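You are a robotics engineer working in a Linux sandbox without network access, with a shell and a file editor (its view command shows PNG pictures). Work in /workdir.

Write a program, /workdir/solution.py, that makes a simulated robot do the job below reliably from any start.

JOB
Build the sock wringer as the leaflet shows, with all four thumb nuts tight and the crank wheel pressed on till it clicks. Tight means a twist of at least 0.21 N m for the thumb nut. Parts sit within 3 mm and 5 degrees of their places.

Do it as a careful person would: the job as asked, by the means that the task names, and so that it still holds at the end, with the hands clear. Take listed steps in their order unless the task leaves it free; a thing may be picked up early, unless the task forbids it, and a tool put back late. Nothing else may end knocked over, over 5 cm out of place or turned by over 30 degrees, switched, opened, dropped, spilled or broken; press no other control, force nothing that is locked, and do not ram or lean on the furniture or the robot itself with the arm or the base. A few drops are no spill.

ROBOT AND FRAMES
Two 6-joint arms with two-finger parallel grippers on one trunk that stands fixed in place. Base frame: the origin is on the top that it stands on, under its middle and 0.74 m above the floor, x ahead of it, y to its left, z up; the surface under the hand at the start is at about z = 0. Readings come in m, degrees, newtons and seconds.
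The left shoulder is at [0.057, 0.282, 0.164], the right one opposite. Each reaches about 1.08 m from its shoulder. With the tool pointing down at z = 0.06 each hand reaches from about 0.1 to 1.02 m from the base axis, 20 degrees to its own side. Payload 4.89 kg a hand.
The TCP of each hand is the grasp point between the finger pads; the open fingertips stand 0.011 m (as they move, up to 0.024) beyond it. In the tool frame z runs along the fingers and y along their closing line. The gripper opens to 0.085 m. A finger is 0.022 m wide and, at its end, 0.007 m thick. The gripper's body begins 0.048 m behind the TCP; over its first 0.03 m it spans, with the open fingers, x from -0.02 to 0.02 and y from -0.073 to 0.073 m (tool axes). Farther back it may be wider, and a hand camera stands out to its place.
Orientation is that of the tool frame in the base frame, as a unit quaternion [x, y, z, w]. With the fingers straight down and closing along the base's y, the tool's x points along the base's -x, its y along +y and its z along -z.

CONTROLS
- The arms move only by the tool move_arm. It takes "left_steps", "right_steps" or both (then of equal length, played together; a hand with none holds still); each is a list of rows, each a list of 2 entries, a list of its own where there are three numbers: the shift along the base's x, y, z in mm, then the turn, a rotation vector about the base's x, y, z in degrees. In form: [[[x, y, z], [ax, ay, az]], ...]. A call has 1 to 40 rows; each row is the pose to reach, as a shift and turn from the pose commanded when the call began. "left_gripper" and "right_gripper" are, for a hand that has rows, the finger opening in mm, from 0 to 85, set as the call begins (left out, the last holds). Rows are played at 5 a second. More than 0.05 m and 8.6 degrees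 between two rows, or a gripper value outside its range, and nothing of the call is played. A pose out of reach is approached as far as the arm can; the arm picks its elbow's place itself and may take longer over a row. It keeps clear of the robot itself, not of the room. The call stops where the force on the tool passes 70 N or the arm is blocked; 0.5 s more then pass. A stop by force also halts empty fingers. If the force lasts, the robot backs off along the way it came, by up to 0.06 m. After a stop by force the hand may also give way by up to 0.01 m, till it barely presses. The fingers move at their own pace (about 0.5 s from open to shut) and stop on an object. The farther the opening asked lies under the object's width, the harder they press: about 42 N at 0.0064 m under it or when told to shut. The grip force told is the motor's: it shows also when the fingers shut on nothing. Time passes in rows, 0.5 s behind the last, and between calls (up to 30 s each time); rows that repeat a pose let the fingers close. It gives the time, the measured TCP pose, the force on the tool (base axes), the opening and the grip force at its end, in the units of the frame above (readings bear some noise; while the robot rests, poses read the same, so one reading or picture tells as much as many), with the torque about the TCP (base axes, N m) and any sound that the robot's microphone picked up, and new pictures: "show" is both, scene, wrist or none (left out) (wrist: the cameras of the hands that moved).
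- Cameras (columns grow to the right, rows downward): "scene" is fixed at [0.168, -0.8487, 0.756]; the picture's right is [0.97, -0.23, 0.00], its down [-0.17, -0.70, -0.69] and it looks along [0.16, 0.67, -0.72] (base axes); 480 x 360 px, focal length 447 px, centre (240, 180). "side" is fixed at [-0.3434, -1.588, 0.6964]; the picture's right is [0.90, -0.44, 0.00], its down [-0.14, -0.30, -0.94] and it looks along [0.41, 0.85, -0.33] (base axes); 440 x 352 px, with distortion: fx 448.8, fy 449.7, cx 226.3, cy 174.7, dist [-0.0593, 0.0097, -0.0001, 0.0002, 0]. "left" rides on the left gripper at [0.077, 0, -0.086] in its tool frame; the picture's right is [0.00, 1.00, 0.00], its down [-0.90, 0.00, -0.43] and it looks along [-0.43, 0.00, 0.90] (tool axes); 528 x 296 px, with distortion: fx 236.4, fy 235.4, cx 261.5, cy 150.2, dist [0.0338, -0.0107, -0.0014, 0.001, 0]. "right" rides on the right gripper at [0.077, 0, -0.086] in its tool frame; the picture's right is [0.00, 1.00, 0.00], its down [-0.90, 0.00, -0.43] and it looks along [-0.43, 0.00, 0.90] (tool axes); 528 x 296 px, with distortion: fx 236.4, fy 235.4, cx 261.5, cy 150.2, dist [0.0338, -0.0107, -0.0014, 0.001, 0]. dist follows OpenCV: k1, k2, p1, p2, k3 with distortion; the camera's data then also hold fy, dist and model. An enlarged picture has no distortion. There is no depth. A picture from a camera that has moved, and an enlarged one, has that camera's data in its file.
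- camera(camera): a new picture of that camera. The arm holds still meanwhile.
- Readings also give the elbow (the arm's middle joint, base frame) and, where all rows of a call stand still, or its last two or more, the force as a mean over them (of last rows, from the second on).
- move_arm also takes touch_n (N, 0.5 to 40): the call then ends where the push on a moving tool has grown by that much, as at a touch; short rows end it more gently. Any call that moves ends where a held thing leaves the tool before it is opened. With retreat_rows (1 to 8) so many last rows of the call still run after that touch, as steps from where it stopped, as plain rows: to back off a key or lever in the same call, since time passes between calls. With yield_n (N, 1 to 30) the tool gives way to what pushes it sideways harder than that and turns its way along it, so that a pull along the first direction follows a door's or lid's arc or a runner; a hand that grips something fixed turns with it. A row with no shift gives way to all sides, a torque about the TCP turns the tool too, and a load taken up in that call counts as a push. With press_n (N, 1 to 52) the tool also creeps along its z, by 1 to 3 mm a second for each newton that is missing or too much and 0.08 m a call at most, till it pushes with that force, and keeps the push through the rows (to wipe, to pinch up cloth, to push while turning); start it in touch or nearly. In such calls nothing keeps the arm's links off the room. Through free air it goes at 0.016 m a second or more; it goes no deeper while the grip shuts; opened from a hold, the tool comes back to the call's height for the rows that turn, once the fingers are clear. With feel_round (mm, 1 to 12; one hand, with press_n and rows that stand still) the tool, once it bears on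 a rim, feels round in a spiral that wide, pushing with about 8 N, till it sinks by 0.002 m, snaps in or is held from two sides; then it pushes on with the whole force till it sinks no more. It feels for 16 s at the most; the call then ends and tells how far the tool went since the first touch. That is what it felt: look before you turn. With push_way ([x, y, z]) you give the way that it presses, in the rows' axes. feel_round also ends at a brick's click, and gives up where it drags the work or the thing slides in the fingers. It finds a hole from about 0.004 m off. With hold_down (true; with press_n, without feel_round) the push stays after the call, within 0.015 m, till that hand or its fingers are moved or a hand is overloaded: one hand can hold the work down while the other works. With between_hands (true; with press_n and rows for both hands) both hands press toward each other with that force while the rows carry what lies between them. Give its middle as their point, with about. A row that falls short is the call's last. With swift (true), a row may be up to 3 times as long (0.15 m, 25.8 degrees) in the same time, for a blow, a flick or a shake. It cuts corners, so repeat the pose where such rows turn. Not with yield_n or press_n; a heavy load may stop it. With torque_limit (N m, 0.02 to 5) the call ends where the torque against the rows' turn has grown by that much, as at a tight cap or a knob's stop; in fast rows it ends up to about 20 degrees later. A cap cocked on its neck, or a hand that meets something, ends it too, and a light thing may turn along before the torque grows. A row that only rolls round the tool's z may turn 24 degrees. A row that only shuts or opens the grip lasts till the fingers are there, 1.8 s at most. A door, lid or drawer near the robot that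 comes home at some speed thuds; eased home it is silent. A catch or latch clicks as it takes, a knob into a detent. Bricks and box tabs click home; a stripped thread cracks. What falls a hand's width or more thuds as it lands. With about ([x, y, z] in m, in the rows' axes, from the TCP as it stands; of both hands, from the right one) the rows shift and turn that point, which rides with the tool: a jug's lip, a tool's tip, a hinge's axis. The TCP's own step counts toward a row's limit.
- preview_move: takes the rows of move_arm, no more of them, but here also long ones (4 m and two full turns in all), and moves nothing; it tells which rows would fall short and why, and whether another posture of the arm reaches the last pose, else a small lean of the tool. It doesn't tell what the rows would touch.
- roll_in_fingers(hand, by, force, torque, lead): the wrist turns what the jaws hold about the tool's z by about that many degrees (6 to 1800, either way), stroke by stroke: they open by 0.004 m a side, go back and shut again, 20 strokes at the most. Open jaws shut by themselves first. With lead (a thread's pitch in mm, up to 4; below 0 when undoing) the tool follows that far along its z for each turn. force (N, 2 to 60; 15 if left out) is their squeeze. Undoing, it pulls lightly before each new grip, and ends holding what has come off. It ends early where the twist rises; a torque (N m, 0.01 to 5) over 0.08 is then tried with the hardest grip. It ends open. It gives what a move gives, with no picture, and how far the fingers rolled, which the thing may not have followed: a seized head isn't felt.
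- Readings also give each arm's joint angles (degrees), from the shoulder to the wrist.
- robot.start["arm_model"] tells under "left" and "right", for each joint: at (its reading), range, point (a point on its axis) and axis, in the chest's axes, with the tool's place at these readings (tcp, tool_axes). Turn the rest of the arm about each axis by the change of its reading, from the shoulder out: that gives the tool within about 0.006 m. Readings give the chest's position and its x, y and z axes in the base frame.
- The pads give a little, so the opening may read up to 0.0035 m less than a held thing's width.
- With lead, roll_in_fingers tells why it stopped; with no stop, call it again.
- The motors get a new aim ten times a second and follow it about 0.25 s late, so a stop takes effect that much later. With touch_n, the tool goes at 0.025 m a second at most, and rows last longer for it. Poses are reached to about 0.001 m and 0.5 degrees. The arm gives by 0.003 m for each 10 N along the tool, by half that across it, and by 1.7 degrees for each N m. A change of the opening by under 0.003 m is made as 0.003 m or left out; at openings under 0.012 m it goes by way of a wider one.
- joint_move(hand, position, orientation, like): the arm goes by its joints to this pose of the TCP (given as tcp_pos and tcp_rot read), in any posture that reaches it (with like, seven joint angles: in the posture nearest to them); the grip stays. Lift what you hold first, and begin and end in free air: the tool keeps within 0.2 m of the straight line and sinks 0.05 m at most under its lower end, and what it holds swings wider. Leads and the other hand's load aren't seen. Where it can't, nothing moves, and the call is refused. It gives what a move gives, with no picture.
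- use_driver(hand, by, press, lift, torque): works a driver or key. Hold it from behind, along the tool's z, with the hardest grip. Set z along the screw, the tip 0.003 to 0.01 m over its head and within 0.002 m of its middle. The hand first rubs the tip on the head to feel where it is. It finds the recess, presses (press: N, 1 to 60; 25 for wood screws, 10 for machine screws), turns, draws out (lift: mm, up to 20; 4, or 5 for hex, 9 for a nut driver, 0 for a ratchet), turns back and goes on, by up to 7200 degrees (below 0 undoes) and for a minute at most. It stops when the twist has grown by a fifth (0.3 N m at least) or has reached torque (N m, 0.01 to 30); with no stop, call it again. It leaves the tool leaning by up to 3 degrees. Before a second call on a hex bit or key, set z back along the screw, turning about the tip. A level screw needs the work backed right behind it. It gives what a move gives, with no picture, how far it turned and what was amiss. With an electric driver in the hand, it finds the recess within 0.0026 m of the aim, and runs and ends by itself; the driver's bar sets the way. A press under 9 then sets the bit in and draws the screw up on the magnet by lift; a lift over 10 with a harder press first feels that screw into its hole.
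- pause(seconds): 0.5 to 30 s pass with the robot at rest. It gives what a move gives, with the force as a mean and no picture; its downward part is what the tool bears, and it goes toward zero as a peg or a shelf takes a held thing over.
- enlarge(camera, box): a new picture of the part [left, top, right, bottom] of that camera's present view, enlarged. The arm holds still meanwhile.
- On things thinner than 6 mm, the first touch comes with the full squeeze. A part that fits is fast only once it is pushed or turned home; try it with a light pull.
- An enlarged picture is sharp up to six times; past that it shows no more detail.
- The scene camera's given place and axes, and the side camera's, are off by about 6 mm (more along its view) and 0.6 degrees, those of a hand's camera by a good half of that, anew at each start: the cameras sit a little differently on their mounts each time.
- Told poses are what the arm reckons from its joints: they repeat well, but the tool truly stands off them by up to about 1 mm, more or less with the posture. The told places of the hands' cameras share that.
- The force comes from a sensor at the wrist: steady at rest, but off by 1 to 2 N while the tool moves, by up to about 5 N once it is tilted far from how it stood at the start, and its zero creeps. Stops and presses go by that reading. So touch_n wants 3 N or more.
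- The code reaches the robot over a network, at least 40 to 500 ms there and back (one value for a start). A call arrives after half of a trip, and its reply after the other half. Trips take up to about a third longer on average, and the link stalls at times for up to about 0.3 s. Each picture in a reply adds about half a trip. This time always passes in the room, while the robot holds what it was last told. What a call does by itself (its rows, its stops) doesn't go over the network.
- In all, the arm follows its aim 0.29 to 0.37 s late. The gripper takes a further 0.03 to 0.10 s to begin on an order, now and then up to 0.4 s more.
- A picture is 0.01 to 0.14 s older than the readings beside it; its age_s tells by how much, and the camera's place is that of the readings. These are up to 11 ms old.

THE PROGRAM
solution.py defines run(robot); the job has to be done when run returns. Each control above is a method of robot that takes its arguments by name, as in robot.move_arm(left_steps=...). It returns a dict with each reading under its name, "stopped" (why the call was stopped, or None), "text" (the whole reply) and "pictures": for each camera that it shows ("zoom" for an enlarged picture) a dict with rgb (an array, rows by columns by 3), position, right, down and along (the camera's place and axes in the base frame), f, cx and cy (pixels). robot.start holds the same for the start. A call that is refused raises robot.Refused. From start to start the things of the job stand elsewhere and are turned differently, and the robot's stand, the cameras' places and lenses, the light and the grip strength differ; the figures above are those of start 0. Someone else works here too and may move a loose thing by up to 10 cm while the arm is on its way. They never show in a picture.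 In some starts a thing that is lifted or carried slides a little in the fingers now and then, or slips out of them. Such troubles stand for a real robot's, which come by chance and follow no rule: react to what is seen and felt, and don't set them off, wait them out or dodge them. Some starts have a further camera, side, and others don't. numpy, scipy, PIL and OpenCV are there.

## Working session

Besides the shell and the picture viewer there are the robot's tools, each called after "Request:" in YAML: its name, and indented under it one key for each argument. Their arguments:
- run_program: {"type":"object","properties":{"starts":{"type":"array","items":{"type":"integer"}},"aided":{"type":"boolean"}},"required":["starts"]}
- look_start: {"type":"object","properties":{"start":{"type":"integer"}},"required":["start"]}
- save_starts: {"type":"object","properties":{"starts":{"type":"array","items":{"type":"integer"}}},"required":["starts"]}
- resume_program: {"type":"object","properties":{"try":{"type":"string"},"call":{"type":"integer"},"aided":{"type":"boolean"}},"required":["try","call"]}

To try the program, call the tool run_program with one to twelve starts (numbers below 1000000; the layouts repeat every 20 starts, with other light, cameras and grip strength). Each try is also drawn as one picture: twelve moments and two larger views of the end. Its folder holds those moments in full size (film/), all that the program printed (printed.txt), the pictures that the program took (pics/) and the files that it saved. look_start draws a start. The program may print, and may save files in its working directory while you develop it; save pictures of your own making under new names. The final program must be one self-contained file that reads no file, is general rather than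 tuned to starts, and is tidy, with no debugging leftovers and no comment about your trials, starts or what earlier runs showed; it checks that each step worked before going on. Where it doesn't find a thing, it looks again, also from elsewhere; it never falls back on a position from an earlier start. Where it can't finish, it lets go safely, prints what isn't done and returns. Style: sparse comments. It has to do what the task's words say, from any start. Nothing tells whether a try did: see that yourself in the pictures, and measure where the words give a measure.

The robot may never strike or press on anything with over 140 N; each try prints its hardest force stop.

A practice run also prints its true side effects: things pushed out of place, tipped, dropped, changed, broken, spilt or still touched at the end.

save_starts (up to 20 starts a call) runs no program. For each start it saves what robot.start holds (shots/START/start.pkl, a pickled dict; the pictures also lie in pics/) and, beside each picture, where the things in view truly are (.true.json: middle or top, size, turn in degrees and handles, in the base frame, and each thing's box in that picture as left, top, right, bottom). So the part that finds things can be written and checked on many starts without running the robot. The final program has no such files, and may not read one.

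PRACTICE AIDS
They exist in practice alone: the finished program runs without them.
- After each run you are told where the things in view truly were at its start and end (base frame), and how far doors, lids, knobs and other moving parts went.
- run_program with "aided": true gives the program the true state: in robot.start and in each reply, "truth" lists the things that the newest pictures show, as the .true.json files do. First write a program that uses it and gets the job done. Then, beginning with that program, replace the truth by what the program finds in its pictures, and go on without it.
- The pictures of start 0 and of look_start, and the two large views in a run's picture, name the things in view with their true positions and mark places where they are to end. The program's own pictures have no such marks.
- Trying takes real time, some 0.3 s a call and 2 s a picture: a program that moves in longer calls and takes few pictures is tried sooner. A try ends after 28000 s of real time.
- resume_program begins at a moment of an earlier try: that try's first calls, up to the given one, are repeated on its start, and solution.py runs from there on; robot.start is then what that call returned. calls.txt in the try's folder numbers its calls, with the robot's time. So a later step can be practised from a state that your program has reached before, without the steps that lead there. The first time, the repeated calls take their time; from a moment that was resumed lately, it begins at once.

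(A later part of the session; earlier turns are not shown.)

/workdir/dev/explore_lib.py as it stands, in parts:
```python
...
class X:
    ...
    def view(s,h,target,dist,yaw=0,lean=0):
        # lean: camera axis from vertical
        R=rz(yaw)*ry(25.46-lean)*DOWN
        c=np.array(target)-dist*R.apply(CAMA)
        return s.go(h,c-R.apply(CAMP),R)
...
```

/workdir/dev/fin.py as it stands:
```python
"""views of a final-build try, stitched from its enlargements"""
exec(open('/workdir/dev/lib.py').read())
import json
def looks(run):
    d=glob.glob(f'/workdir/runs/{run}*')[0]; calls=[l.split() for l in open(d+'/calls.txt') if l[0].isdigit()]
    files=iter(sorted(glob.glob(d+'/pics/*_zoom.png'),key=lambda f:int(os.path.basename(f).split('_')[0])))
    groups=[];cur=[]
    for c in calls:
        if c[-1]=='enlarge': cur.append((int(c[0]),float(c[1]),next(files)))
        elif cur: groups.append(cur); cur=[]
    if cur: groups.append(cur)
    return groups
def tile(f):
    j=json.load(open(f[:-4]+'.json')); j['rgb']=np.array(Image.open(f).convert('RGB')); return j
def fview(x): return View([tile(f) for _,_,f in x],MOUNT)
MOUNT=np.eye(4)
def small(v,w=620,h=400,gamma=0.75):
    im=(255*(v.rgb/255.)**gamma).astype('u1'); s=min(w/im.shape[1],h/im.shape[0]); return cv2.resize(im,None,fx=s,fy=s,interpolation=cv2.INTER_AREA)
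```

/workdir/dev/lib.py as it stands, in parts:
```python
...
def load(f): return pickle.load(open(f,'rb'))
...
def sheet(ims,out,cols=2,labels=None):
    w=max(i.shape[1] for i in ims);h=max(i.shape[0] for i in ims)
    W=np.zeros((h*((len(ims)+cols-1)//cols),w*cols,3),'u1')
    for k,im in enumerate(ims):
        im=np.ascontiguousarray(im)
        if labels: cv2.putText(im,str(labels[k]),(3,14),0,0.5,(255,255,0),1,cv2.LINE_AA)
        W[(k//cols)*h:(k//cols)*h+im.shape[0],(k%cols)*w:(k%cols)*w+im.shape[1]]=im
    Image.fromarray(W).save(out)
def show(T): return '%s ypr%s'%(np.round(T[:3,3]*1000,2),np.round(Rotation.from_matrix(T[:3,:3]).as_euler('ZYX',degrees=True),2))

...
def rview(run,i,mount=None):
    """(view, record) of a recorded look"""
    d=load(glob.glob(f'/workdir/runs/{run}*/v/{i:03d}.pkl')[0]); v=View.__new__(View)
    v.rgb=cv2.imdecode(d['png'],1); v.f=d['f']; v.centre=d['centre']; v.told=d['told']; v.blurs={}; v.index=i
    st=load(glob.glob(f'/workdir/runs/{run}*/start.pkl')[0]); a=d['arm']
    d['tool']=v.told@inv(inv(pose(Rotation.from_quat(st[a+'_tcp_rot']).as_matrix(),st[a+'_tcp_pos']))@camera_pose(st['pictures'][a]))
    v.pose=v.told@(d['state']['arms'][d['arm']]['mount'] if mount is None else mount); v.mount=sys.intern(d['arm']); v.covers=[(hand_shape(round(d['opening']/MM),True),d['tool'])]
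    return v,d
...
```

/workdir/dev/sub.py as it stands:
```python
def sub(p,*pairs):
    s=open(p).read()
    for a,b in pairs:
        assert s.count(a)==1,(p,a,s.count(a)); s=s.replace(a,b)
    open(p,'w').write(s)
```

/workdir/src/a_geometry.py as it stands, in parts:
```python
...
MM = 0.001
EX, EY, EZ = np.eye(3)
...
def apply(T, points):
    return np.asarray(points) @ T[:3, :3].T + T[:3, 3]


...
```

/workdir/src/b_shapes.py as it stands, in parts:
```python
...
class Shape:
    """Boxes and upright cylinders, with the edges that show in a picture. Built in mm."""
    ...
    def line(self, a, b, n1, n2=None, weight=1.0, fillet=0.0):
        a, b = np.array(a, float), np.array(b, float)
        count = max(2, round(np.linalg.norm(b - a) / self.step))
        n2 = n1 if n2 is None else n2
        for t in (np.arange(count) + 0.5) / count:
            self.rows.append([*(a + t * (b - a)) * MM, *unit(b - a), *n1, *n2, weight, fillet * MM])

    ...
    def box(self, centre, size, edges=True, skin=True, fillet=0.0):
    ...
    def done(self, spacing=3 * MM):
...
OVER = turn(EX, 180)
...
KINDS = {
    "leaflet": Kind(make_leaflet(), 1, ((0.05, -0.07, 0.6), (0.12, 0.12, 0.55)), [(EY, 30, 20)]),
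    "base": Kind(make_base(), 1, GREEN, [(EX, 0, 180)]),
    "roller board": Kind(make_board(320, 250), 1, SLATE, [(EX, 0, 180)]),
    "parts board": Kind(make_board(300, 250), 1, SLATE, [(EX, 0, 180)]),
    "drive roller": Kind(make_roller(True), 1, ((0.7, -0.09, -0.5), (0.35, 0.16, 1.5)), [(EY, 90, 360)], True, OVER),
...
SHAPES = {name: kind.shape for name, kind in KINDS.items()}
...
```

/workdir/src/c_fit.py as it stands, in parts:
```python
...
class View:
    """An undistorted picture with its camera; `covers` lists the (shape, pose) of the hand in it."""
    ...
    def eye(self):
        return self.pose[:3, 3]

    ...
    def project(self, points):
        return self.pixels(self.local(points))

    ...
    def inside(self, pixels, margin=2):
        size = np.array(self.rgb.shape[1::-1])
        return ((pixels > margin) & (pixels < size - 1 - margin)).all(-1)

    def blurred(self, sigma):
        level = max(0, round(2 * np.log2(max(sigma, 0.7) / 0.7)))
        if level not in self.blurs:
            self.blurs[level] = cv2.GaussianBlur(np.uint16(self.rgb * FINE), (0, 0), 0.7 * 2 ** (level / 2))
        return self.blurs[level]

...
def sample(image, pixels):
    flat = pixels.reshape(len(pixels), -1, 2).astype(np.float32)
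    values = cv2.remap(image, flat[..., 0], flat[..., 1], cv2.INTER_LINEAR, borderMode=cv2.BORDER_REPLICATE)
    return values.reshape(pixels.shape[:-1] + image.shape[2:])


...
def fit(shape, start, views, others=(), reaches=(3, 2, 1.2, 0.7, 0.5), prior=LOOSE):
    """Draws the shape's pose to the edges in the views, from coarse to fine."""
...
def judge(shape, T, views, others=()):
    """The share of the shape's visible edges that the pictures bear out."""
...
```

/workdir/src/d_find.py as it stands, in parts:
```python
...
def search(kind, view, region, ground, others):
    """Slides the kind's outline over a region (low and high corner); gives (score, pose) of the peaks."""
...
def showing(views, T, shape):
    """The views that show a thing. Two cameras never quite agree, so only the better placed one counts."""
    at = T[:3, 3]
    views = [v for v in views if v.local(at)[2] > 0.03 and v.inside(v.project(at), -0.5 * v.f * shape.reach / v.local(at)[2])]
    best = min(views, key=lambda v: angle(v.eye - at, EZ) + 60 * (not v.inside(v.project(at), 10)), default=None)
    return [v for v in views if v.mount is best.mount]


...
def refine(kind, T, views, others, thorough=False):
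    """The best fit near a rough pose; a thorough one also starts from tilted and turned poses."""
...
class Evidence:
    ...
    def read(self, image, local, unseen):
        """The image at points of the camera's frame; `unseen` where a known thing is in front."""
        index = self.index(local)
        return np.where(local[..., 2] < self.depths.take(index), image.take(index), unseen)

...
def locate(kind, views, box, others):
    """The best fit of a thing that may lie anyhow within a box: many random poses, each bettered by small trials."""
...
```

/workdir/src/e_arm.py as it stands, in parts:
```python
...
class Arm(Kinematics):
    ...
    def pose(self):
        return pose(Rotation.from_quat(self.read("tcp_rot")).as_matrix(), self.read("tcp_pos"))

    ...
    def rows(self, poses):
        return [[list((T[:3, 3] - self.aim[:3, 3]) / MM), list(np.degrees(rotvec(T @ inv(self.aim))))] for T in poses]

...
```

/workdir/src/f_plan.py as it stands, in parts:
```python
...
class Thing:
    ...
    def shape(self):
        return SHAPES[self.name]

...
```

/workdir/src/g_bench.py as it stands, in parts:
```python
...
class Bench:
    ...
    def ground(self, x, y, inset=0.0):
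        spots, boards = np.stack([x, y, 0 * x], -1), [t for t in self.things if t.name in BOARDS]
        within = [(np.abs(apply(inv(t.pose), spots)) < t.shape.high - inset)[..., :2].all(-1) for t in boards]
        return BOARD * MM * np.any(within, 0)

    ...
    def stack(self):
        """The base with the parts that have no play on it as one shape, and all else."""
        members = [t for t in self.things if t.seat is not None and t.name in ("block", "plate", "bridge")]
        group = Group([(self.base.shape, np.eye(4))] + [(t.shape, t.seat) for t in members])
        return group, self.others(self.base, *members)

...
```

View /workdir/pics/ends.png

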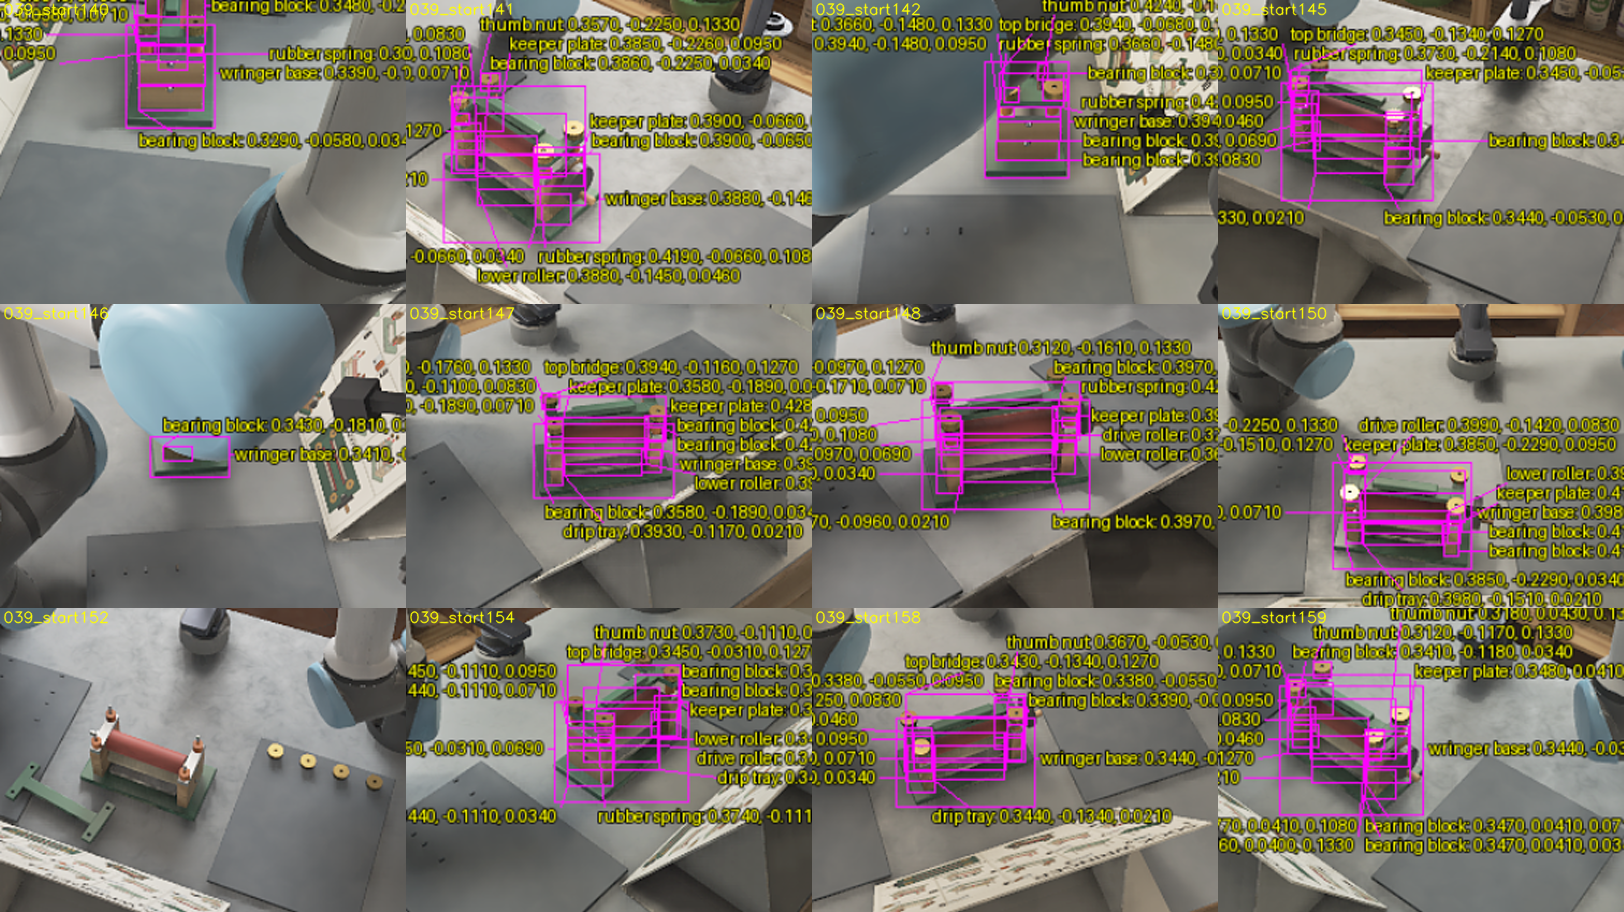

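```bash
cd /workdir && cat > dev/ends2.py <<'EOF'
exec(open('/workdir/dev/fin.py').read())
ims=[];lab=[]
for r in sorted(glob.glob(f'runs/{sys.argv[1]}_*')):
    run=os.path.basename(r); g=looks(run)
    f=sorted(glob.glob(r+'/film/*.png'))[-1]; im=np.array(Image.open(f).convert('RGB')); h,w=im.shape[:2]
    im=cv2.resize((255*(im[int(.2*h):int(.8*h),int(.25*w):int(.8*w)]/255.)**0.75).astype('u1'),(320,262),interpolation=cv2.INTER_CUBIC)
    b=np.zeros((262,220,3),'u1'); v=small(fview(g[-1]),220,262); b[:v.shape[0],:v.shape[1]]=v
    ims.append(np.hstack([im,b])); lab.append(run)
sheet(ims,'pics/ends.png',3,lab)
EOF
python3 dev/ends2.py 039
```

```text
(no output)
```

View /workdir/pics/ends.png

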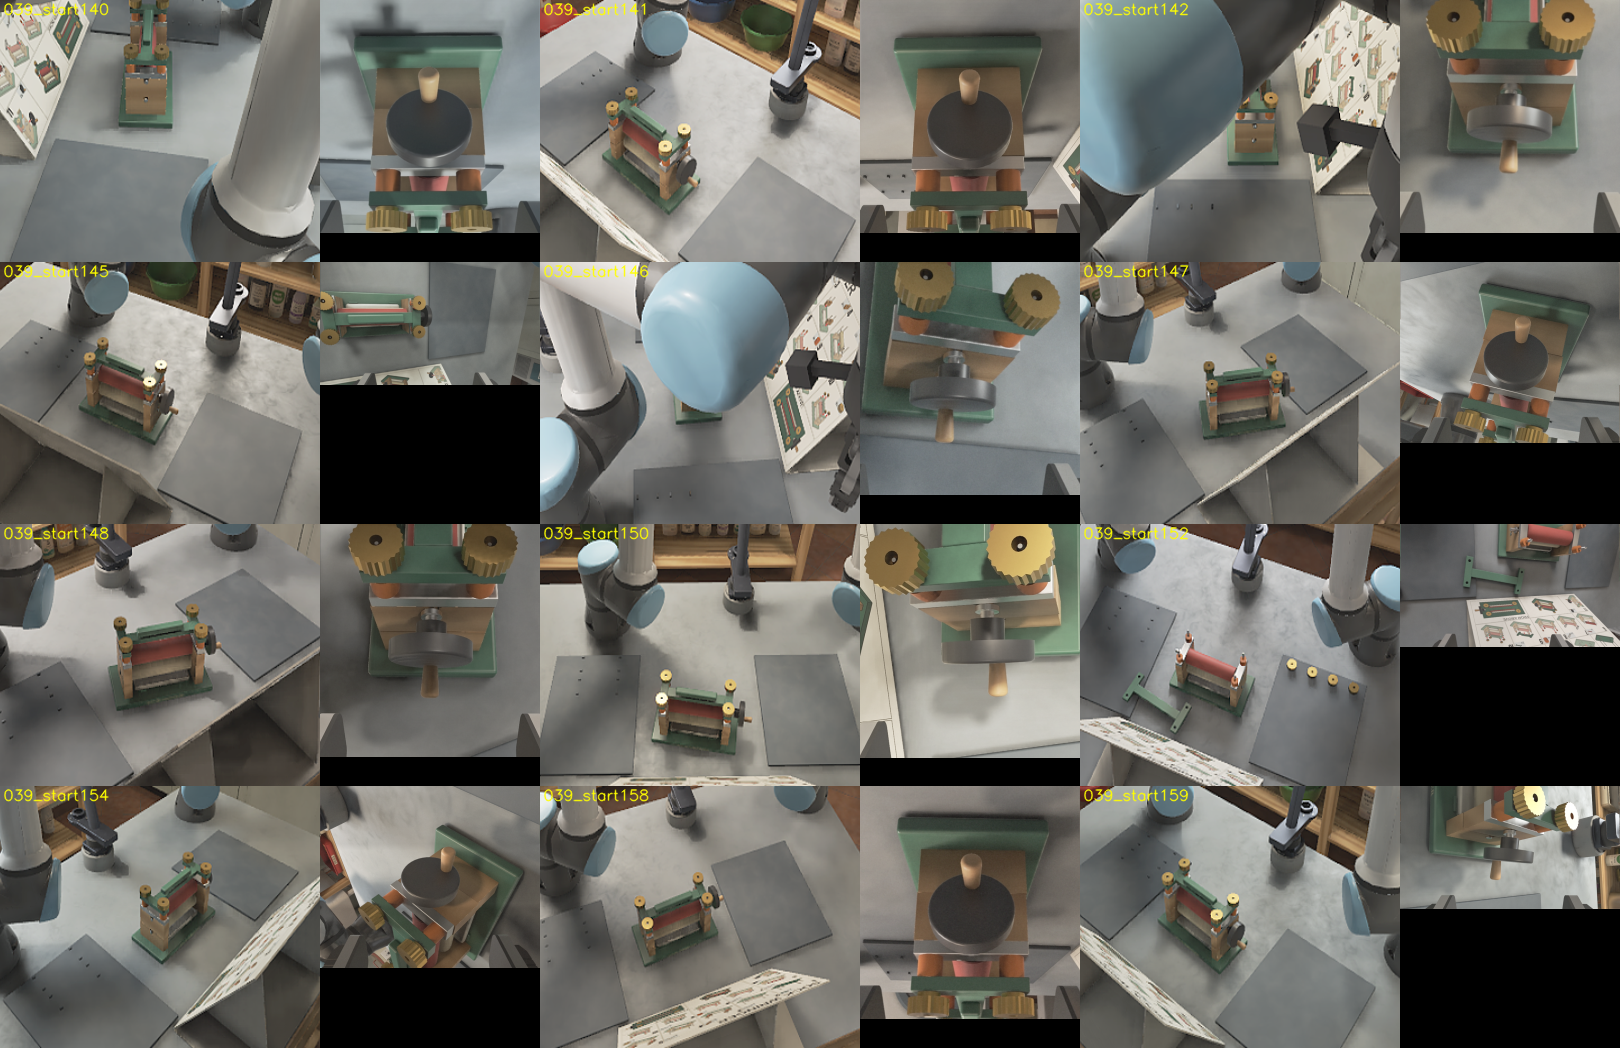

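```bash
cd /workdir && python3 - <<'EOF'
exec(open('/workdir/dev/fin.py').read())
ims=[];lab=[]
for s,(cx,cy) in ((145,(0.345,-0.13)),(147,(0.394,-0.117)),(159,(0.345,-0.038)),(158,(0.344,-0.135))):
    g=looks('039_start%d'%s); best=[]
    for x in g:
        if x[0][1]>450: break
        j=json.load(open(x[0][2][:-4]+'.json')); p=np.array(j['position'])
        if np.hypot(p[0]-cx,p[1]-cy)<0.13 and 0.17<p[2]<0.3: best.append(x)
    print(s,[(x[0][0],x[0][1]) for x in best])
    for x in best[:6]:
        ims.append(small(fview(x),260,230)); lab.append('%d %.0fs'%(s,x[0][1]))
    ims+=[np.zeros((5,5,3),'u1')]*(6-len(best[:6])); lab+=['']*(6-len(best[:6]))
sheet(ims,'pics/tr.png',6,lab)
EOF
```

```text
145 [(115, 164.5), (118, 166.4), (137, 191.3), (156, 221.8), (160, 224.0), (172, 252.7), (191, 284.5), (195, 286.8), (206, 307.8), (224, 338.7), (227, 340.6), (236, 351.0), (239, 352.9), (248, 365.3), (268, 395.9), (272, 398.2), (282, 415.8), (300, 440.3), (304, 442.5)]
147 [(74, 144.2), (77, 147.3), (122, 219.7), (126, 225.0), (131, 229.6), (143, 259.1), (146, 262.2), (164, 294.3), (183, 330.8), (187, 334.8), (198, 363.0), (216, 395.1), (220, 399.0), (231, 423.7)]
159 [(101, 129.1), (105, 132.2), (115, 148.6), (118, 150.1), (136, 171.4), (155, 199.8), (159, 201.4), (169, 219.6), (187, 243.0), (191, 244.6), (202, 267.9), (221, 300.6), (224, 302.1), (230, 310.7), (233, 312.2), (242, 323.3), (262, 354.4), (266, 356.0), (276, 372.3), (295, 399.6), (299, 401.3), (309, 420.5)]
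158 [(66, 94.2), (69, 95.5), (86, 116.5), (105, 143.7), (109, 145.1), (120, 165.9), (125, 176.8), (140, 195.8), (144, 197.2), (154, 214.5), (172, 242.7), (175, 244.0), (185, 254.0), (188, 255.3), (197, 265.8), (200, 267.1), (210, 277.1), (213, 278.4), (223, 290.5), (242, 316.6), (246, 318.1), (256, 335.2), (275, 358.3), (279, 359.7), (289, 376.5), (310, 414.2), (313, 415.5), (322, 422.2), (325, 423.5), (335, 435.4)]
```

View /workdir/pics/tr.png

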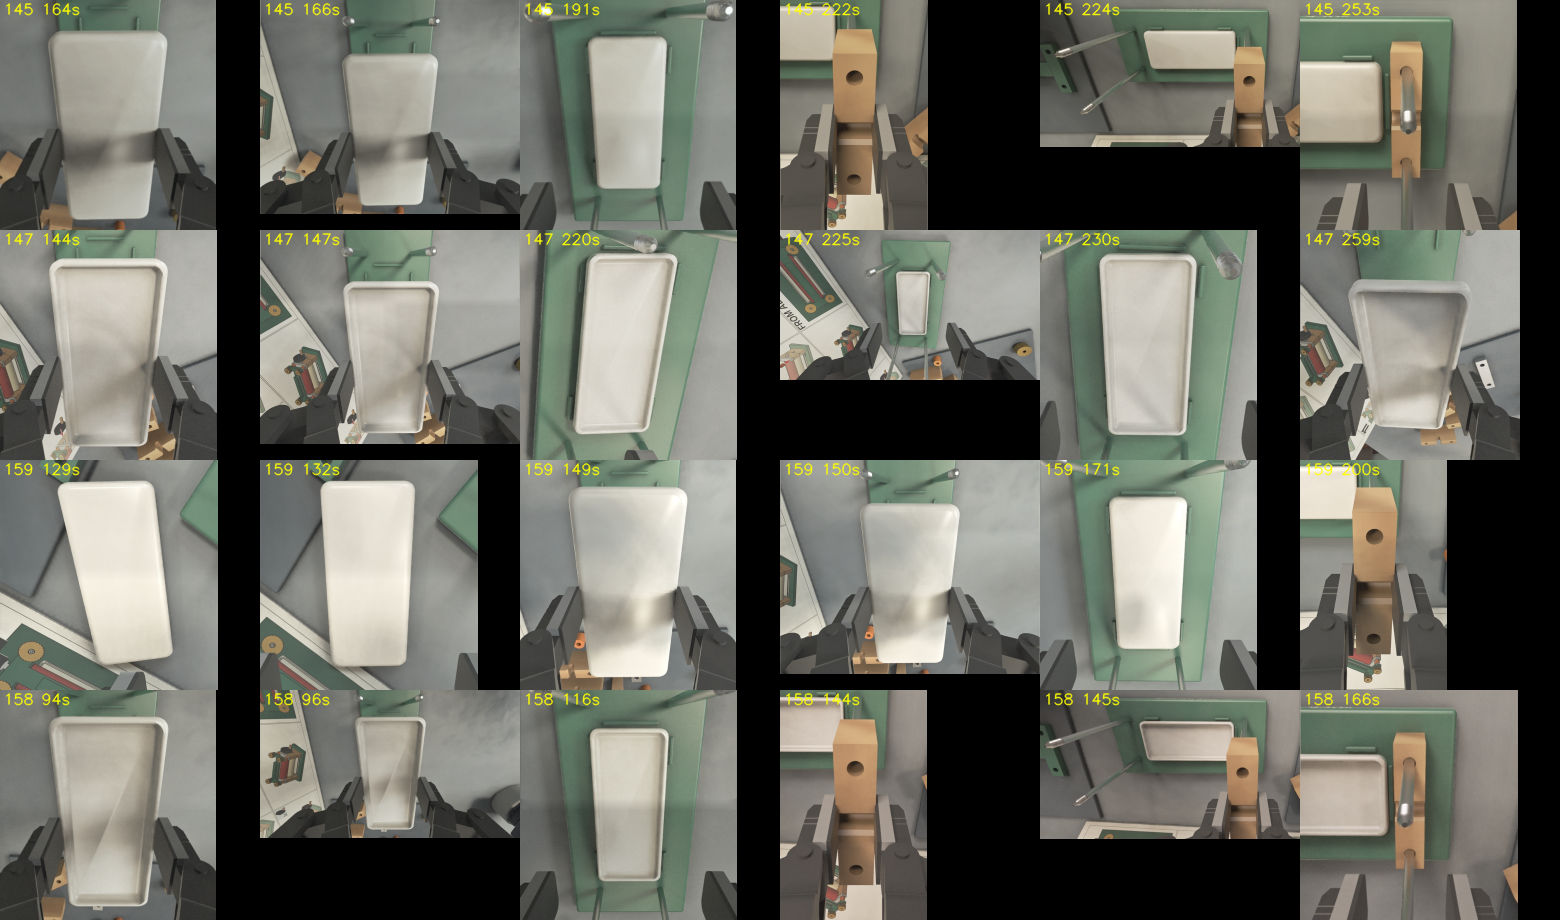

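```bash
cd /workdir && cat > dev/t81.py <<'EOF'
"""collects every close view of the tray with its fitted pose"""
exec(open('/workdir/dev/fin.py').read())
import re
cases=[]
for r in sorted(glob.glob('runs/0[23]*_start*')):
    run=os.path.basename(r)
    if not os.path.exists(r+'/log.txt') or not os.path.isdir(r+'/v') or int(run[:3])<25: continue
    for l in open(r+'/log.txt'):
        m=re.search(r'refine (inspect|verify) tray \[([\d, ]+)\] Fit\(([\d.]+)/[\d.]+ n\d+ \[([^\]]+)\] ypr\[([^\]]+)\]',l)
        if m and float(m[3])>0.4:
            T=pose(Rotation.from_euler('ZYX',[float(x) for x in m[5].split()],degrees=True).as_matrix(),np.array([float(x) for x in m[4].split()])*MM)
            cases.append((run,m[1],[int(x) for x in m[2].split(',')],T@OVER if T[2,2]<0 else T))
pickle.dump(cases,open('data/traycases.pkl','wb')); print(len(cases),len({c[0] for c in cases}))
def flat(v,T,k=1.3):
    xs,ys=np.meshgrid(np.arange(-34,34,1/k),np.arange(-70,70,1/k))
    return sample(v.rgb,v.project(apply(T,np.stack([ys,xs,0*xs+5],-1)*MM)))
ims=[];lab=[]
for run,why,ids,T in cases:
    if why=='verify':
        ims.append(flat(rview(run,ids[-1])[0],T)); lab.append(run[1:3]+'_'+run.split('start')[1])
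sheet(ims,'pics/tr.png',17,lab)
EOF
python3 dev/t81.py
```

```text
91 39
```

View /workdir/pics/tr.png

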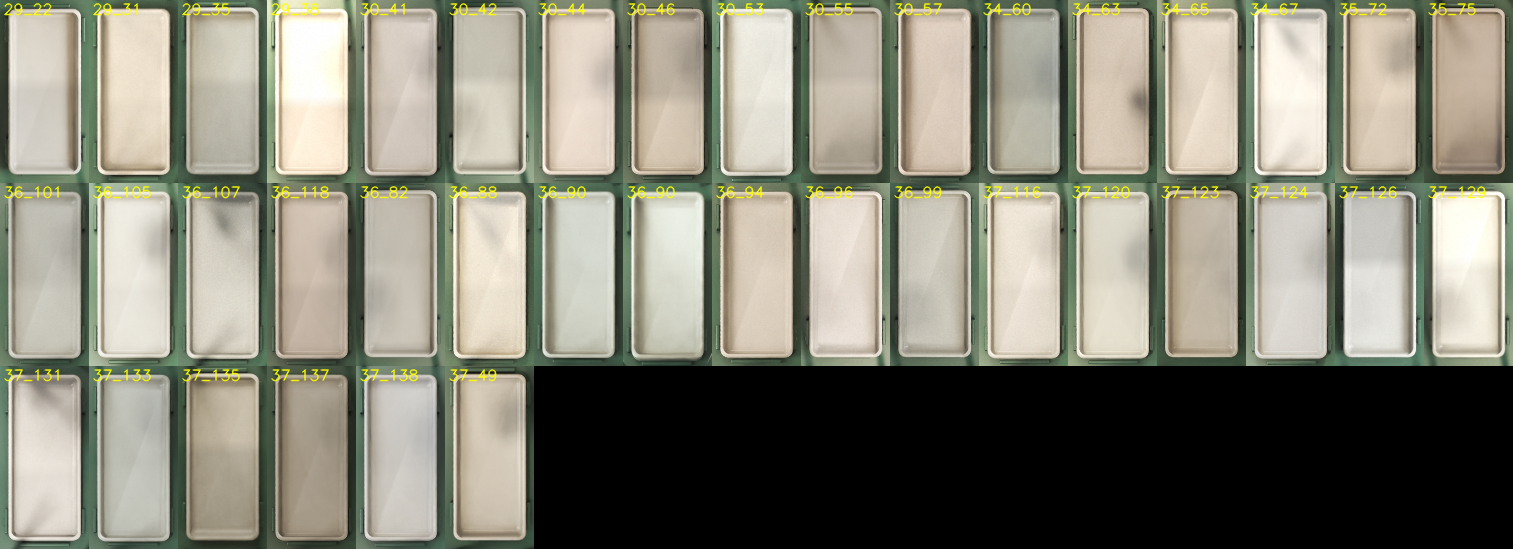

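```bash
cd /workdir && cat > dev/t82.py <<'EOF'
exec(open('/workdir/dev/fin.py').read())
cases=[(run,why,[rview(run,i)[0] for i in ids],T,True) for run,why,ids,T in load('data/traycases.pkl')]
# the overturned trays, from the final-build tries
for s,t0,t1 in ((145,120,192),(159,120,172)):
    for x in looks('039_start%d'%s):
        if t0<x[0][1]<t1 and len(x)<=3:
            v=fview(x); p=v.ground(v.centre[None]*0+np.array(v.rgb.shape[1::-1])/2,0.01)[0]
            if 0.17<v.eye[2]<0.3:
                f=locate(KINDS['tray'],[v],p+np.array([[-0.03,-0.03,-0.008],[0.03,0.03,0.02]]),[])
                print(s,x[0][:2],np.round(v.eye,3),'%.2f'%f.support,show(f.pose))
                if f.support>0.5 and f.pose[2,3]<0.04: cases.append(('039_%d'%s,str(x[0][1]),[v],f.pose@OVER if f.pose[2,2]<0 else f.pose,False))
for c in cases:
    for v in c[2]: v.covers=[]; v.blurs={}; v.__dict__.pop('tints',None)
pickle.dump([(a,b,[(cv2.imencode('.png',v.rgb)[1],v.f,v.centre,v.pose) for v in vs],T,up) for a,b,vs,T,up in cases],open('data/trayviews.pkl','wb'))
insets=np.arange(-1,11,0.5)
for up in (True,False):
    for side in ('long','short'):
        P=[]
        for run,why,vs,T,u in cases:
            if u!=up: continue
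            for s in (-1,1):
                along=np.linspace(-50,50,20) if side=='long' else np.linspace(-16,16,20)
                pts=np.array([[(a,s*(28-i),5) if side=='long' else (s*(64-i),a,5) for i in insets] for a in along])*MM
                p=sample(vs[-1].rgb,vs[-1].project(apply(T,pts))).mean((0,2)); P.append(p/p[-1])
        print(up,side,np.round(np.median(P,0)*100).astype(int))
print(insets)
EOF
python3 dev/t82.py
```

```text
145 (101, 144.0) [ 0.389 -0.297  0.243] 0.92 [ 466.7  -215.85    3.  ] ypr[92.65 -0.4   0.43]
145 (105, 148.3) [ 0.489 -0.294  0.212] 0.97 [ 466.31 -216.49    3.96] ypr[-87.47   0.15   0.12]
145 (115, 164.5) [ 0.346 -0.206  0.261] 0.51 [ 312.13 -110.62   29.83] ypr[-87.88  -6.76  -8.09]
145 (137, 191.3) [ 0.345 -0.208  0.226] 0.93 [ 345.32 -128.93   20.48] ypr[90.23  0.16 -0.19]
159 (101, 129.1) [ 0.343 -0.134  0.246] 0.99 [ 452.   -161.48   14.27] ypr[-144.78   -2.27   14.15]
159 (105, 132.2) [ 0.374 -0.159  0.216] 0.98 [ 451.52 -161.17   14.59] ypr[ 35.37   1.74 -14.4 ]
159 (115, 148.6) [ 0.341 -0.114  0.261] 0.49 [311.68 -30.    30.18] ypr[-92.59  -0.42  -9.68]
159 (136, 171.4) [ 0.34  -0.114  0.226] 0.99 [344.45 -42.43  20.99] ypr[87.93 -0.41 -0.07]
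True long [ 38  38  56  95 103 105 103  96  87  85  86  89  91  92  94  95  96  96  97  98  99  99 100 100]
True short [ 40  43  57  85 100 103 103  99  89  86  85  85  88  90  92  93  94  96  97  98  98  99 100 100]
False long [ 40  39  57  88  94  98  99 100 101 101 101 101 101 101 101 101 101 100 100 100 100 100 100 100]
False short [ 44  53  59  81  89  93  98 101 103 102 101 101 101 101 100 101 100 100 100 100 100 100 100 100]
[-1.  -0.5  0.   0.5  1.   1.5  2.   2.5  3.   3.5  4.   4.5  5.   5.5  6.   6.5  7.   7.5  8.   8.5  9.   9.5 10.  10.5]
```

```bash
cd /workdir && cat > dev/t83.py <<'EOF'
exec(open('/workdir/dev/fin.py').read())
def mk(png,f,c,P):
    v=View.__new__(View); v.rgb=cv2.imdecode(png,1); v.f,v.centre,v.pose,v.covers,v.blurs,v.mount=f,c,P,[],{},MOUNT; return v
cases=[(a,b,[mk(*x) for x in vs],T,up) for a,b,vs,T,up in load('data/trayviews.pkl') if not (a.startswith('039') and T[2,3]>0.025)]
def groove(T,view):
    rim=SHAPES['tray'].rows; rim=rim[rim[:,2]>0]; inward=-np.where(np.abs(rim[:,8:9])>0.5,rim[:,9:12],rim[:,6:9])
    points=apply(T,rim[:,None,:3]+inward[:,None]*np.arange(1,11,0.5)[:,None]*MM); pixels=view.project(points)
    pixels=pixels[view.inside(pixels).all(1)]
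    grey=sample(view.blurred(1),pixels).mean(-1)
    sides=np.minimum(np.maximum.accumulate(grey,1),np.maximum.accumulate(grey[:,::-1],1)[:,::-1])
    return (1-grey/sides).max(1)
if __name__=='__main__':
    s=Shape(4)
    for side in (-1,1):
        s.line((-56,side*25.25,5),(56,side*25.25,5),EZ); s.line((side*61.25,-20,5),(side*61.25,20,5),EZ)
    s.box((0,0,0),(128,56,10),edges=False); RIM=s.done()
    R=[]
    for run,why,vs,T,up in cases:
        for k,v in enumerate(vs):
            g=groove(T,v); R.append((up,run,why,k,len(vs),np.percentile(g,50),np.percentile(g,75),np.percentile(g,90),judge(RIM,T,[v]).support,v.f*MM/np.linalg.norm(v.eye-T[:3,3])))
    for r in R:
        if not r[0]: print(*r[:5],np.round(r[5:],3))
    for r in sorted([r for r in R if r[0]],key=lambda r:r[6])[:12]: print(*r[:5],np.round(r[5:],3))
    print(np.round(np.percentile([r[5:] for r in R if r[0]],[0,5,50],axis=0),3))
EOF
python3 dev/t83.py
```

```text
False 039_145 144.0 0 1 [0.006 0.011 0.018 0.101 3.251]
False 039_145 148.3 0 1 [0.008 0.015 0.028 0.197 3.519]
False 039_145 191.3 0 1 [0.006 0.009 0.016 0.181 2.987]
False 039_159 129.1 0 1 [0.003 0.005 0.008 0.239 3.224]
False 039_159 132.2 0 1 [0.002 0.005 0.008 0.173 3.546]
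False 039_159 171.4 0 1 [0.003 0.006 0.014 0.101 2.923]
True 029_start38 inspect 0 2 [0.136 0.15  0.227 0.444 3.346]
True 036_start90 inspect 0 2 [0.117 0.156 0.199 0.46  3.26 ]
True 036_start90 inspect 0 3 [0.119 0.157 0.201 0.458 3.259]
True 037_start137 inspect 0 2 [0.055 0.164 0.257 0.305 3.323]
True 030_start44 inspect 0 2 [0.139 0.169 0.252 0.428 3.344]
True 029_start35 inspect 1 2 [0.111 0.172 0.246 0.3   3.575]
True 037_start123 inspect 1 2 [0.145 0.185 0.251 0.298 3.558]
True 037_start124 inspect 0 2 [0.139 0.185 0.263 0.626 3.304]
True 034_start67 inspect 0 2 [0.148 0.189 0.229 0.35  3.369]
True 036_start96 inspect 1 2 [0.137 0.189 0.23  0.592 3.594]
True 036_start90 inspect 1 2 [0.168 0.191 0.238 0.345 3.543]
True 034_start67 inspect 0 2 [0.147 0.193 0.238 0.459 3.347]
[[0.055 0.15  0.199 0.218 2.921]
 [0.129 0.186 0.237 0.301 2.96 ]
 [0.174 0.297 0.35  0.592 3.346]]
```

```bash
cd /workdir && cat > dev/t84.py <<'EOF'
exec(open('/workdir/dev/t83.py').read().split("if __name__")[0].replace("cases=[","_c=lambda:["))
import re
def parse(l,pat):
    m=re.search(pat+r' \[([\d, ]+)\][^F]*Fit\(([\d.]+)/[\d.]+ n\d+ \[([^\]]+)\] ypr\[([^\]]+)\]',l)
    if m and float(m[2])>0.42: return [int(x) for x in m[1].split(',')],pose(Rotation.from_euler('ZYX',[float(x) for x in m[4].split()],degrees=True).as_matrix(),np.array([float(x) for x in m[3].split()])*MM)
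runs=[r for r in sorted(glob.glob('runs/0[23]*_start*')) if os.path.exists(r+'/log.txt') and os.path.isdir(r+'/v') and int(r[5:8])>=29]
if __name__=='__main__':
  out=[]
  for r in runs:
    run=os.path.basename(r)
    for l in open(r+'/log.txt'):
        p=parse(l,'detect tray')
        if p:
            T=p[1]@OVER if p[1][2,2]<0 else p[1]; vs=showing([rview(run,i)[0] for i in p[0]],T,SHAPES['tray']); g=[]
            for v in vs:
                with suppress(Exception): g.append(np.percentile(groove(T,v),75))
            out.append((round(float(max(g,default=-1)),3),run))
  print('far trays',len(out),sorted(out)[:8])
  for s,t0,t1 in ((145,100,143),(159,90,128)):
    g=[x for x in looks('039_start%d'%s) if t0<x[0][1]<t1][-4:]; vs=[fview(x) for x in g]
    c=np.array({145:(0.466,-0.216,0.005),159:(0.452,-0.161,0.014)}[s]); f=locate(KINDS['tray'],vs,c+np.array([[-0.02],[0.02]]),[]); T=f.pose@OVER if f.pose[2,2]<0 else f.pose
    print(s,'%.2f'%f.support,show(T),[round(float(np.percentile(groove(T,v),75)),3) for v in vs if v.inside(v.project(T[:3,3]))])
EOF
python3 dev/t84.py
cat > dev/t85.py <<'EOF'
exec(open('/workdir/dev/t84.py').read().split("if __name__=='__main__':\n  out")[0])
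B=SHAPES['bridge']; s=Shape(4); s.box((0,0,9),(100,16,16),fillet=2); s.done(); s.rows=s.rows[s.rows[:,2]>0.016]; H=s
def both(T,vs):
    a=fit(B,T,vs,(),(2.5,1.5,1,0.6)); b=fit(B,T@OVER,vs,(),(2.5,1.5,1,0.6))
    return a.support,b.support,a.support-b.support,max(judge(H,a.pose,[v]).support for v in vs),max(judge(H,b.pose@OVER,[v]).support for v in vs)
for pat in ('refine inspect bridge','detect bridge'):
    R=[]
    for r in runs:
        run=os.path.basename(r)
        for l in open(r+'/log.txt'):
            p=parse(l,pat)
            if p: R.append((*both(p[1],showing([rview(run,i)[0] for i in p[0]],p[1],B)),p[1][2,2],run))
    print(pat,len(R)); print(np.round(np.percentile([r[:6] for r in R],[0,5,50,95,100],axis=0),2)); print([(round(float(r[4]),2),r[-1]) for r in sorted(R,key=lambda r:r[4])[:4]])
g=looks('039_start152')
for ids in ((705,709),(681,687,693,699),(723,729,735,741),(672,)):
    vs=[fview(x) for x in g if x[0][0] in ids]; f=locate(KINDS['bridge'],vs,np.array([[0.43,-0.14,0.005],[0.5,-0.05,0.04]]),[]); T=f.pose@OVER if f.pose[2,2]<0 else f.pose
    print(ids,'%.2f'%f.support,show(f.pose),np.round(both(T,vs),2))
EOF
python3 dev/t85.py; grep -h -A6 " take bridge" runs/037_start133/log.txt | cut -c1-200 | tail -5;  grep -h -A12 " put Move.*121" runs/037_start133/log.txt | cut -c1-200 | grep move_arm
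```

```text
far trays 52 [(0.003, '037_start126'), (0.004, '030_start49'), (0.099, '030_start49'), (0.2, '037_start49'), (0.207, '029_start38'), (0.21, '036_start82'), (0.215, '030_start44'), (0.218, '037_start116')]
145 0.70 [ 468.46 -218.08    3.09] ypr[92.5   0.28  6.1 ] [0.005, 0.002, 0.007, 0.007]
159 0.76 [ 452.63 -159.82   12.75] ypr[ 35.07   2.6  -12.03] [0.003, 0.002, 0.002, 0.003]
refine inspect bridge 38
[[ 0.6   0.58 -0.06  0.27  0.22 -1.  ]
 [ 0.6   0.6  -0.03  0.37  0.31 -1.  ]
 [ 0.71  0.72  0.    0.79  0.74  1.  ]
 [ 0.79  0.78  0.04  0.88  0.86  1.  ]
 [ 0.81  0.8   0.05  0.92  0.92  1.  ]]
[(0.22, '030_start42'), (0.29, '030_start42'), (0.31, '030_start42'), (0.32, '030_start42')]
detect bridge 48
[[ 0.55  0.51 -0.06  0.36  0.32  1.  ]
 [ 0.61  0.63 -0.04  0.43  0.39  1.  ]
 [ 0.73  0.75 -0.03  0.8   0.76  1.  ]
 [ 0.79  0.81  0.    0.89  0.89  1.  ]
 [ 0.81  0.83  0.05  0.92  0.91  1.  ]]
[(0.32, '037_start116'), (0.37, '029_start31'), (0.39, '035_start75'), (0.4, '035_start76')]
(705, 709) 0.64 [ 451.91 -101.53   11.37] ypr[-100.08    0.03 -179.51] [ 0.54  0.63 -0.09  0.04  0.06]
(681, 687, 693, 699) 0.52 [ 453.01 -103.55   14.89] ypr[-100.15   -0.1  -179.79] [ 0.48  0.52 -0.04  0.54  0.49]
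(723, 729, 735, 741) 0.52 [ 453.85 -102.93   15.62] ypr[-100.11   -1.04 -179.82] [ 0.48  0.52 -0.04  0.51  0.47]
(672,) 0.40 [450.91 -88.99  44.14] ypr[ 77.53   8.64 172.21] [ 0.39  0.41 -0.02  0.27  0.27]
 538  868.6     > move_arm right 3 {'right_gripper': 8.0} p [ 378.5 -425.7   44.4] F [-2.1, 1.4, 5.8] M [0.13, 0.16, 0.08] o 0.0159 35.6 | 
 539  870.8   put Move(right w16 o28 rel28 drop0 cost0.68 final lean0 at [ 376.8 -132.3  121. ] ypr[-96.7   0.    0. ])
 545  876.0     fit check_hold bridge [84] sup 0.75 n168 d[ 0.04  0.25 -0.01] r[ 0.   -0.09  0.09]
 545  876.0     hold d[ 0.27  0.08 -0.01] r[ 0.09 -0.02  0.  ]
 552  878.8     fit sight_base stack [85] sup 0.84 n93 d[-0.18 -0.12  0.27] r[ 0.  -0.  -0.1]
 555  887.2     > move_arm right 13 {'touch_n': 5} p [ 376.4 -132.2  160.1] F [-0.3, 0.4, -1.8] M [-0.08, -0.04, -0.03] o 0.0159 35.2 | row 12 (right): TOUCH
 556  894.3     > move_arm right 3 {'press_n': 7, 'push_way': [-0.0, -0.0, -1.0], 'feel_round': 2} p [ 376.9 -132.8  152. ] F [-1.2, 2.1, -1.5] M [-0.09, 0.09, -0.19] o 0.0159 35.1 | row 3 (right): it
```

```bash
cd /workdir && cat runs/030_start42/printed.txt | tr '\n' ';' | cut -c1-500; echo; cat > dev/t86.py <<'EOF'
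exec(open('/workdir/dev/t84.py').read().split("if __name__=='__main__':\n  out")[0])
SIZE={'tray':(55,27),'bridge':(45,10)}
def groove2(name,T,view):
    L,W=SIZE[name]; T=T@OVER if T[2,2]<0 else T
    grid=np.array([[(x,y,5) for y in np.arange(-W,W+0.1,0.5)] for x in np.linspace(-L,L,24)])*MM
    pixels=view.project(apply(T,grid)); pixels=pixels[view.inside(pixels).all(1)]
    if len(pixels)<8: return -1
    grey=sample(view.blurred(1),pixels).mean(-1)
    return float(np.median((1-grey/ndimage.grey_closing(grey,(1,17),mode='nearest')).max(1)))
if __name__=='__main__':
  for name in SIZE:
    for pat in ('refine inspect ','detect '):
        R=[]
        for r in runs:
            run=os.path.basename(r)
            for l in open(r+'/log.txt'):
                p=parse(l,pat+name)
                if p:
                    vs=showing([rview(run,i)[0] for i in p[0]],p[1],SHAPES[name]); g=[round(groove2(name,p[1],v),3) for v in vs]
                    R.append((max(g),run[1:3]+'_'+run[9:],g,round(float(p[1][2,2]))))
        print(name,pat,len(R),'median',np.median([r[0] for r in R])); print('   ',*[r[1:] for r in sorted(R)[:6]])
  for run,why,vs,T,up in _c():
    if not up: print(run,round(groove2('tray',T,vs[0]),3),end='; ')
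  g=looks('039_start152'); print()
  for ids in ((705,709),(681,687,693,699),(723,729,735,741),(672,)):
    vs=[fview(x) for x in g if x[0][0] in ids]; T=pose(Rotation.from_euler('ZYX',[-100.1,0,180],degrees=True).as_matrix(),(0.453,-0.1025,0.015))
    T=refine(KINDS['bridge'],T,vs,[]).pose; print(ids,[round(groove2('bridge',T,v),3) for v in vs],[round(groove2('bridge',refine(KINDS['bridge'],T@OVER,vs,[]).pose,v),3) for v in vs])
EOF
python3 dev/t86.py
```

```text
892 s: no way to take the bridge was found;936 s: no way to take the bridge was found;980 s: no way to take the bridge was found;1023 s: no way to take the bridge was found;ABORT;calls 696 sim 1023 real 2124 cpu 146;

tray refine inspect  51 median 0.338
    ('36_82', [0.196, 0.196], 1) ('29_35', [0.216, 0.2], 1) ('29_35', [0.233, 0.225], 1) ('36_96', [0.243, 0.211], 1) ('30_42', [0.251, 0.231], 1) ('37_133', [0.209, 0.252], 1)
tray detect  52 median 0.3215
    ('37_126', [0.061], 1) ('30_49', [0.125], 1) ('30_49', [0.13], 1) ('37_49', [0.175, 0.18], 1) ('30_42', [0.203, 0.18], 1) ('30_44', [0.219, 0.149], 1)
bridge refine inspect  38 median 0.487
    ('34_65', [0.384, 0.381], 1) ('36_88', [0.339, 0.396], 1) ('30_46', [0.369, 0.404], 1) ('36_96', [0.353, 0.416], 1) ('37_116', [0.437, 0.415], 1) ('30_42', [0.423, 0.44], -1)
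bridge detect  48 median 0.569
    ('37_126', [0.053, 0.309, -1, 0.179], 1) ('30_49', [0.42, 0.364], 1) ('29_38', [0.409, 0.468], 1) ('36_88', [0.468, 0.382], 1) ('37_124', [0.481, 0.486], 1) ('36_105', [0.295, 0.385, 0.489, 0.439], 1)
039_145 0.271; 039_145 0.345; 039_145 0.342; 039_159 0.144; 039_159 0.139; 039_159 0.229; 
(705, 709) [0.072, 0.072] [0.072, 0.071]
(681, 687, 693, 699) [0.041, 0.119, 0.14, 0.094] [0.035, 0.107, 0.133, 0.083]
(723, 729, 735, 741) [0.047, 0.126, 0.224, 0.121] [0.041, 0.12, 0.241, 0.121]
(672,) [0.08] [0.076]
```

```bash
cd /workdir && python3 - <<'EOF'
import sys; sys.path.insert(0,'dev')
from sub import sub
sub('dev/t86.py',("    return float(np.median((1-grey/ndimage.grey_closing(grey,(1,17),mode='nearest')).max(1)))",
"""    filled=ndimage.grey_closing(np.pad(grey,((0,0),(17,17))),(1,17))[:,17:-17]
    return float(np.median((1-grey/filled).max(1)))"""))
EOF
python3 dev/t86.py
```

```text
tray refine inspect  51 median 0.325
    ('36_82', [0.196, 0.196], 1) ('29_35', [0.216, 0.2], 1) ('37_123', [0.219, 0.172], 1) ('29_35', [0.233, 0.168], 1) ('36_96', [0.243, 0.209], 1) ('37_138', [0.219, 0.247], 1)
tray detect  52 median 0.3075
    ('37_126', [0.009], 1) ('30_49', [0.086], 1) ('30_49', [0.125], 1) ('37_49', [0.173, 0.18], 1) ('30_42', [0.203, 0.18], 1) ('30_44', [0.219, 0.068], 1)
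bridge refine inspect  38 median 0.323
    ('37_49', [0.258, 0.09], 1) ('37_124', [0.268, 0.086], 1) ('30_44', [0.27, 0.071], -1) ('37_135', [0.273, 0.208], 1) ('36_105', [0.277, 0.07], 1) ('36_101', [0.285, 0.083], 1)
bridge detect  48 median 0.111
    ('36_105', [0.017, 0.018], 1) ('30_49', [0.013, 0.028], 1) ('30_49', [0.013, 0.033], 1) ('37_129', [0.026, 0.037], 1) ('30_55', [0.045, 0.041], 1) ('37_116', [0.048, 0.034], 1)
039_145 0.024; 039_145 0.023; 039_145 0.013; 039_159 0.012; 039_159 0.012; 039_159 0.009; 
(705, 709) [0.026, 0.021] [0.026, 0.021]
(681, 687, 693, 699) [0.016, 0.02, 0.019, 0.022] [0.016, 0.021, 0.017, 0.02]
(723, 729, 735, 741) [0.022, 0.019, 0.013, 0.022] [0.023, 0.019, 0.013, 0.023]
(672,) [0.019] [0.018]
```

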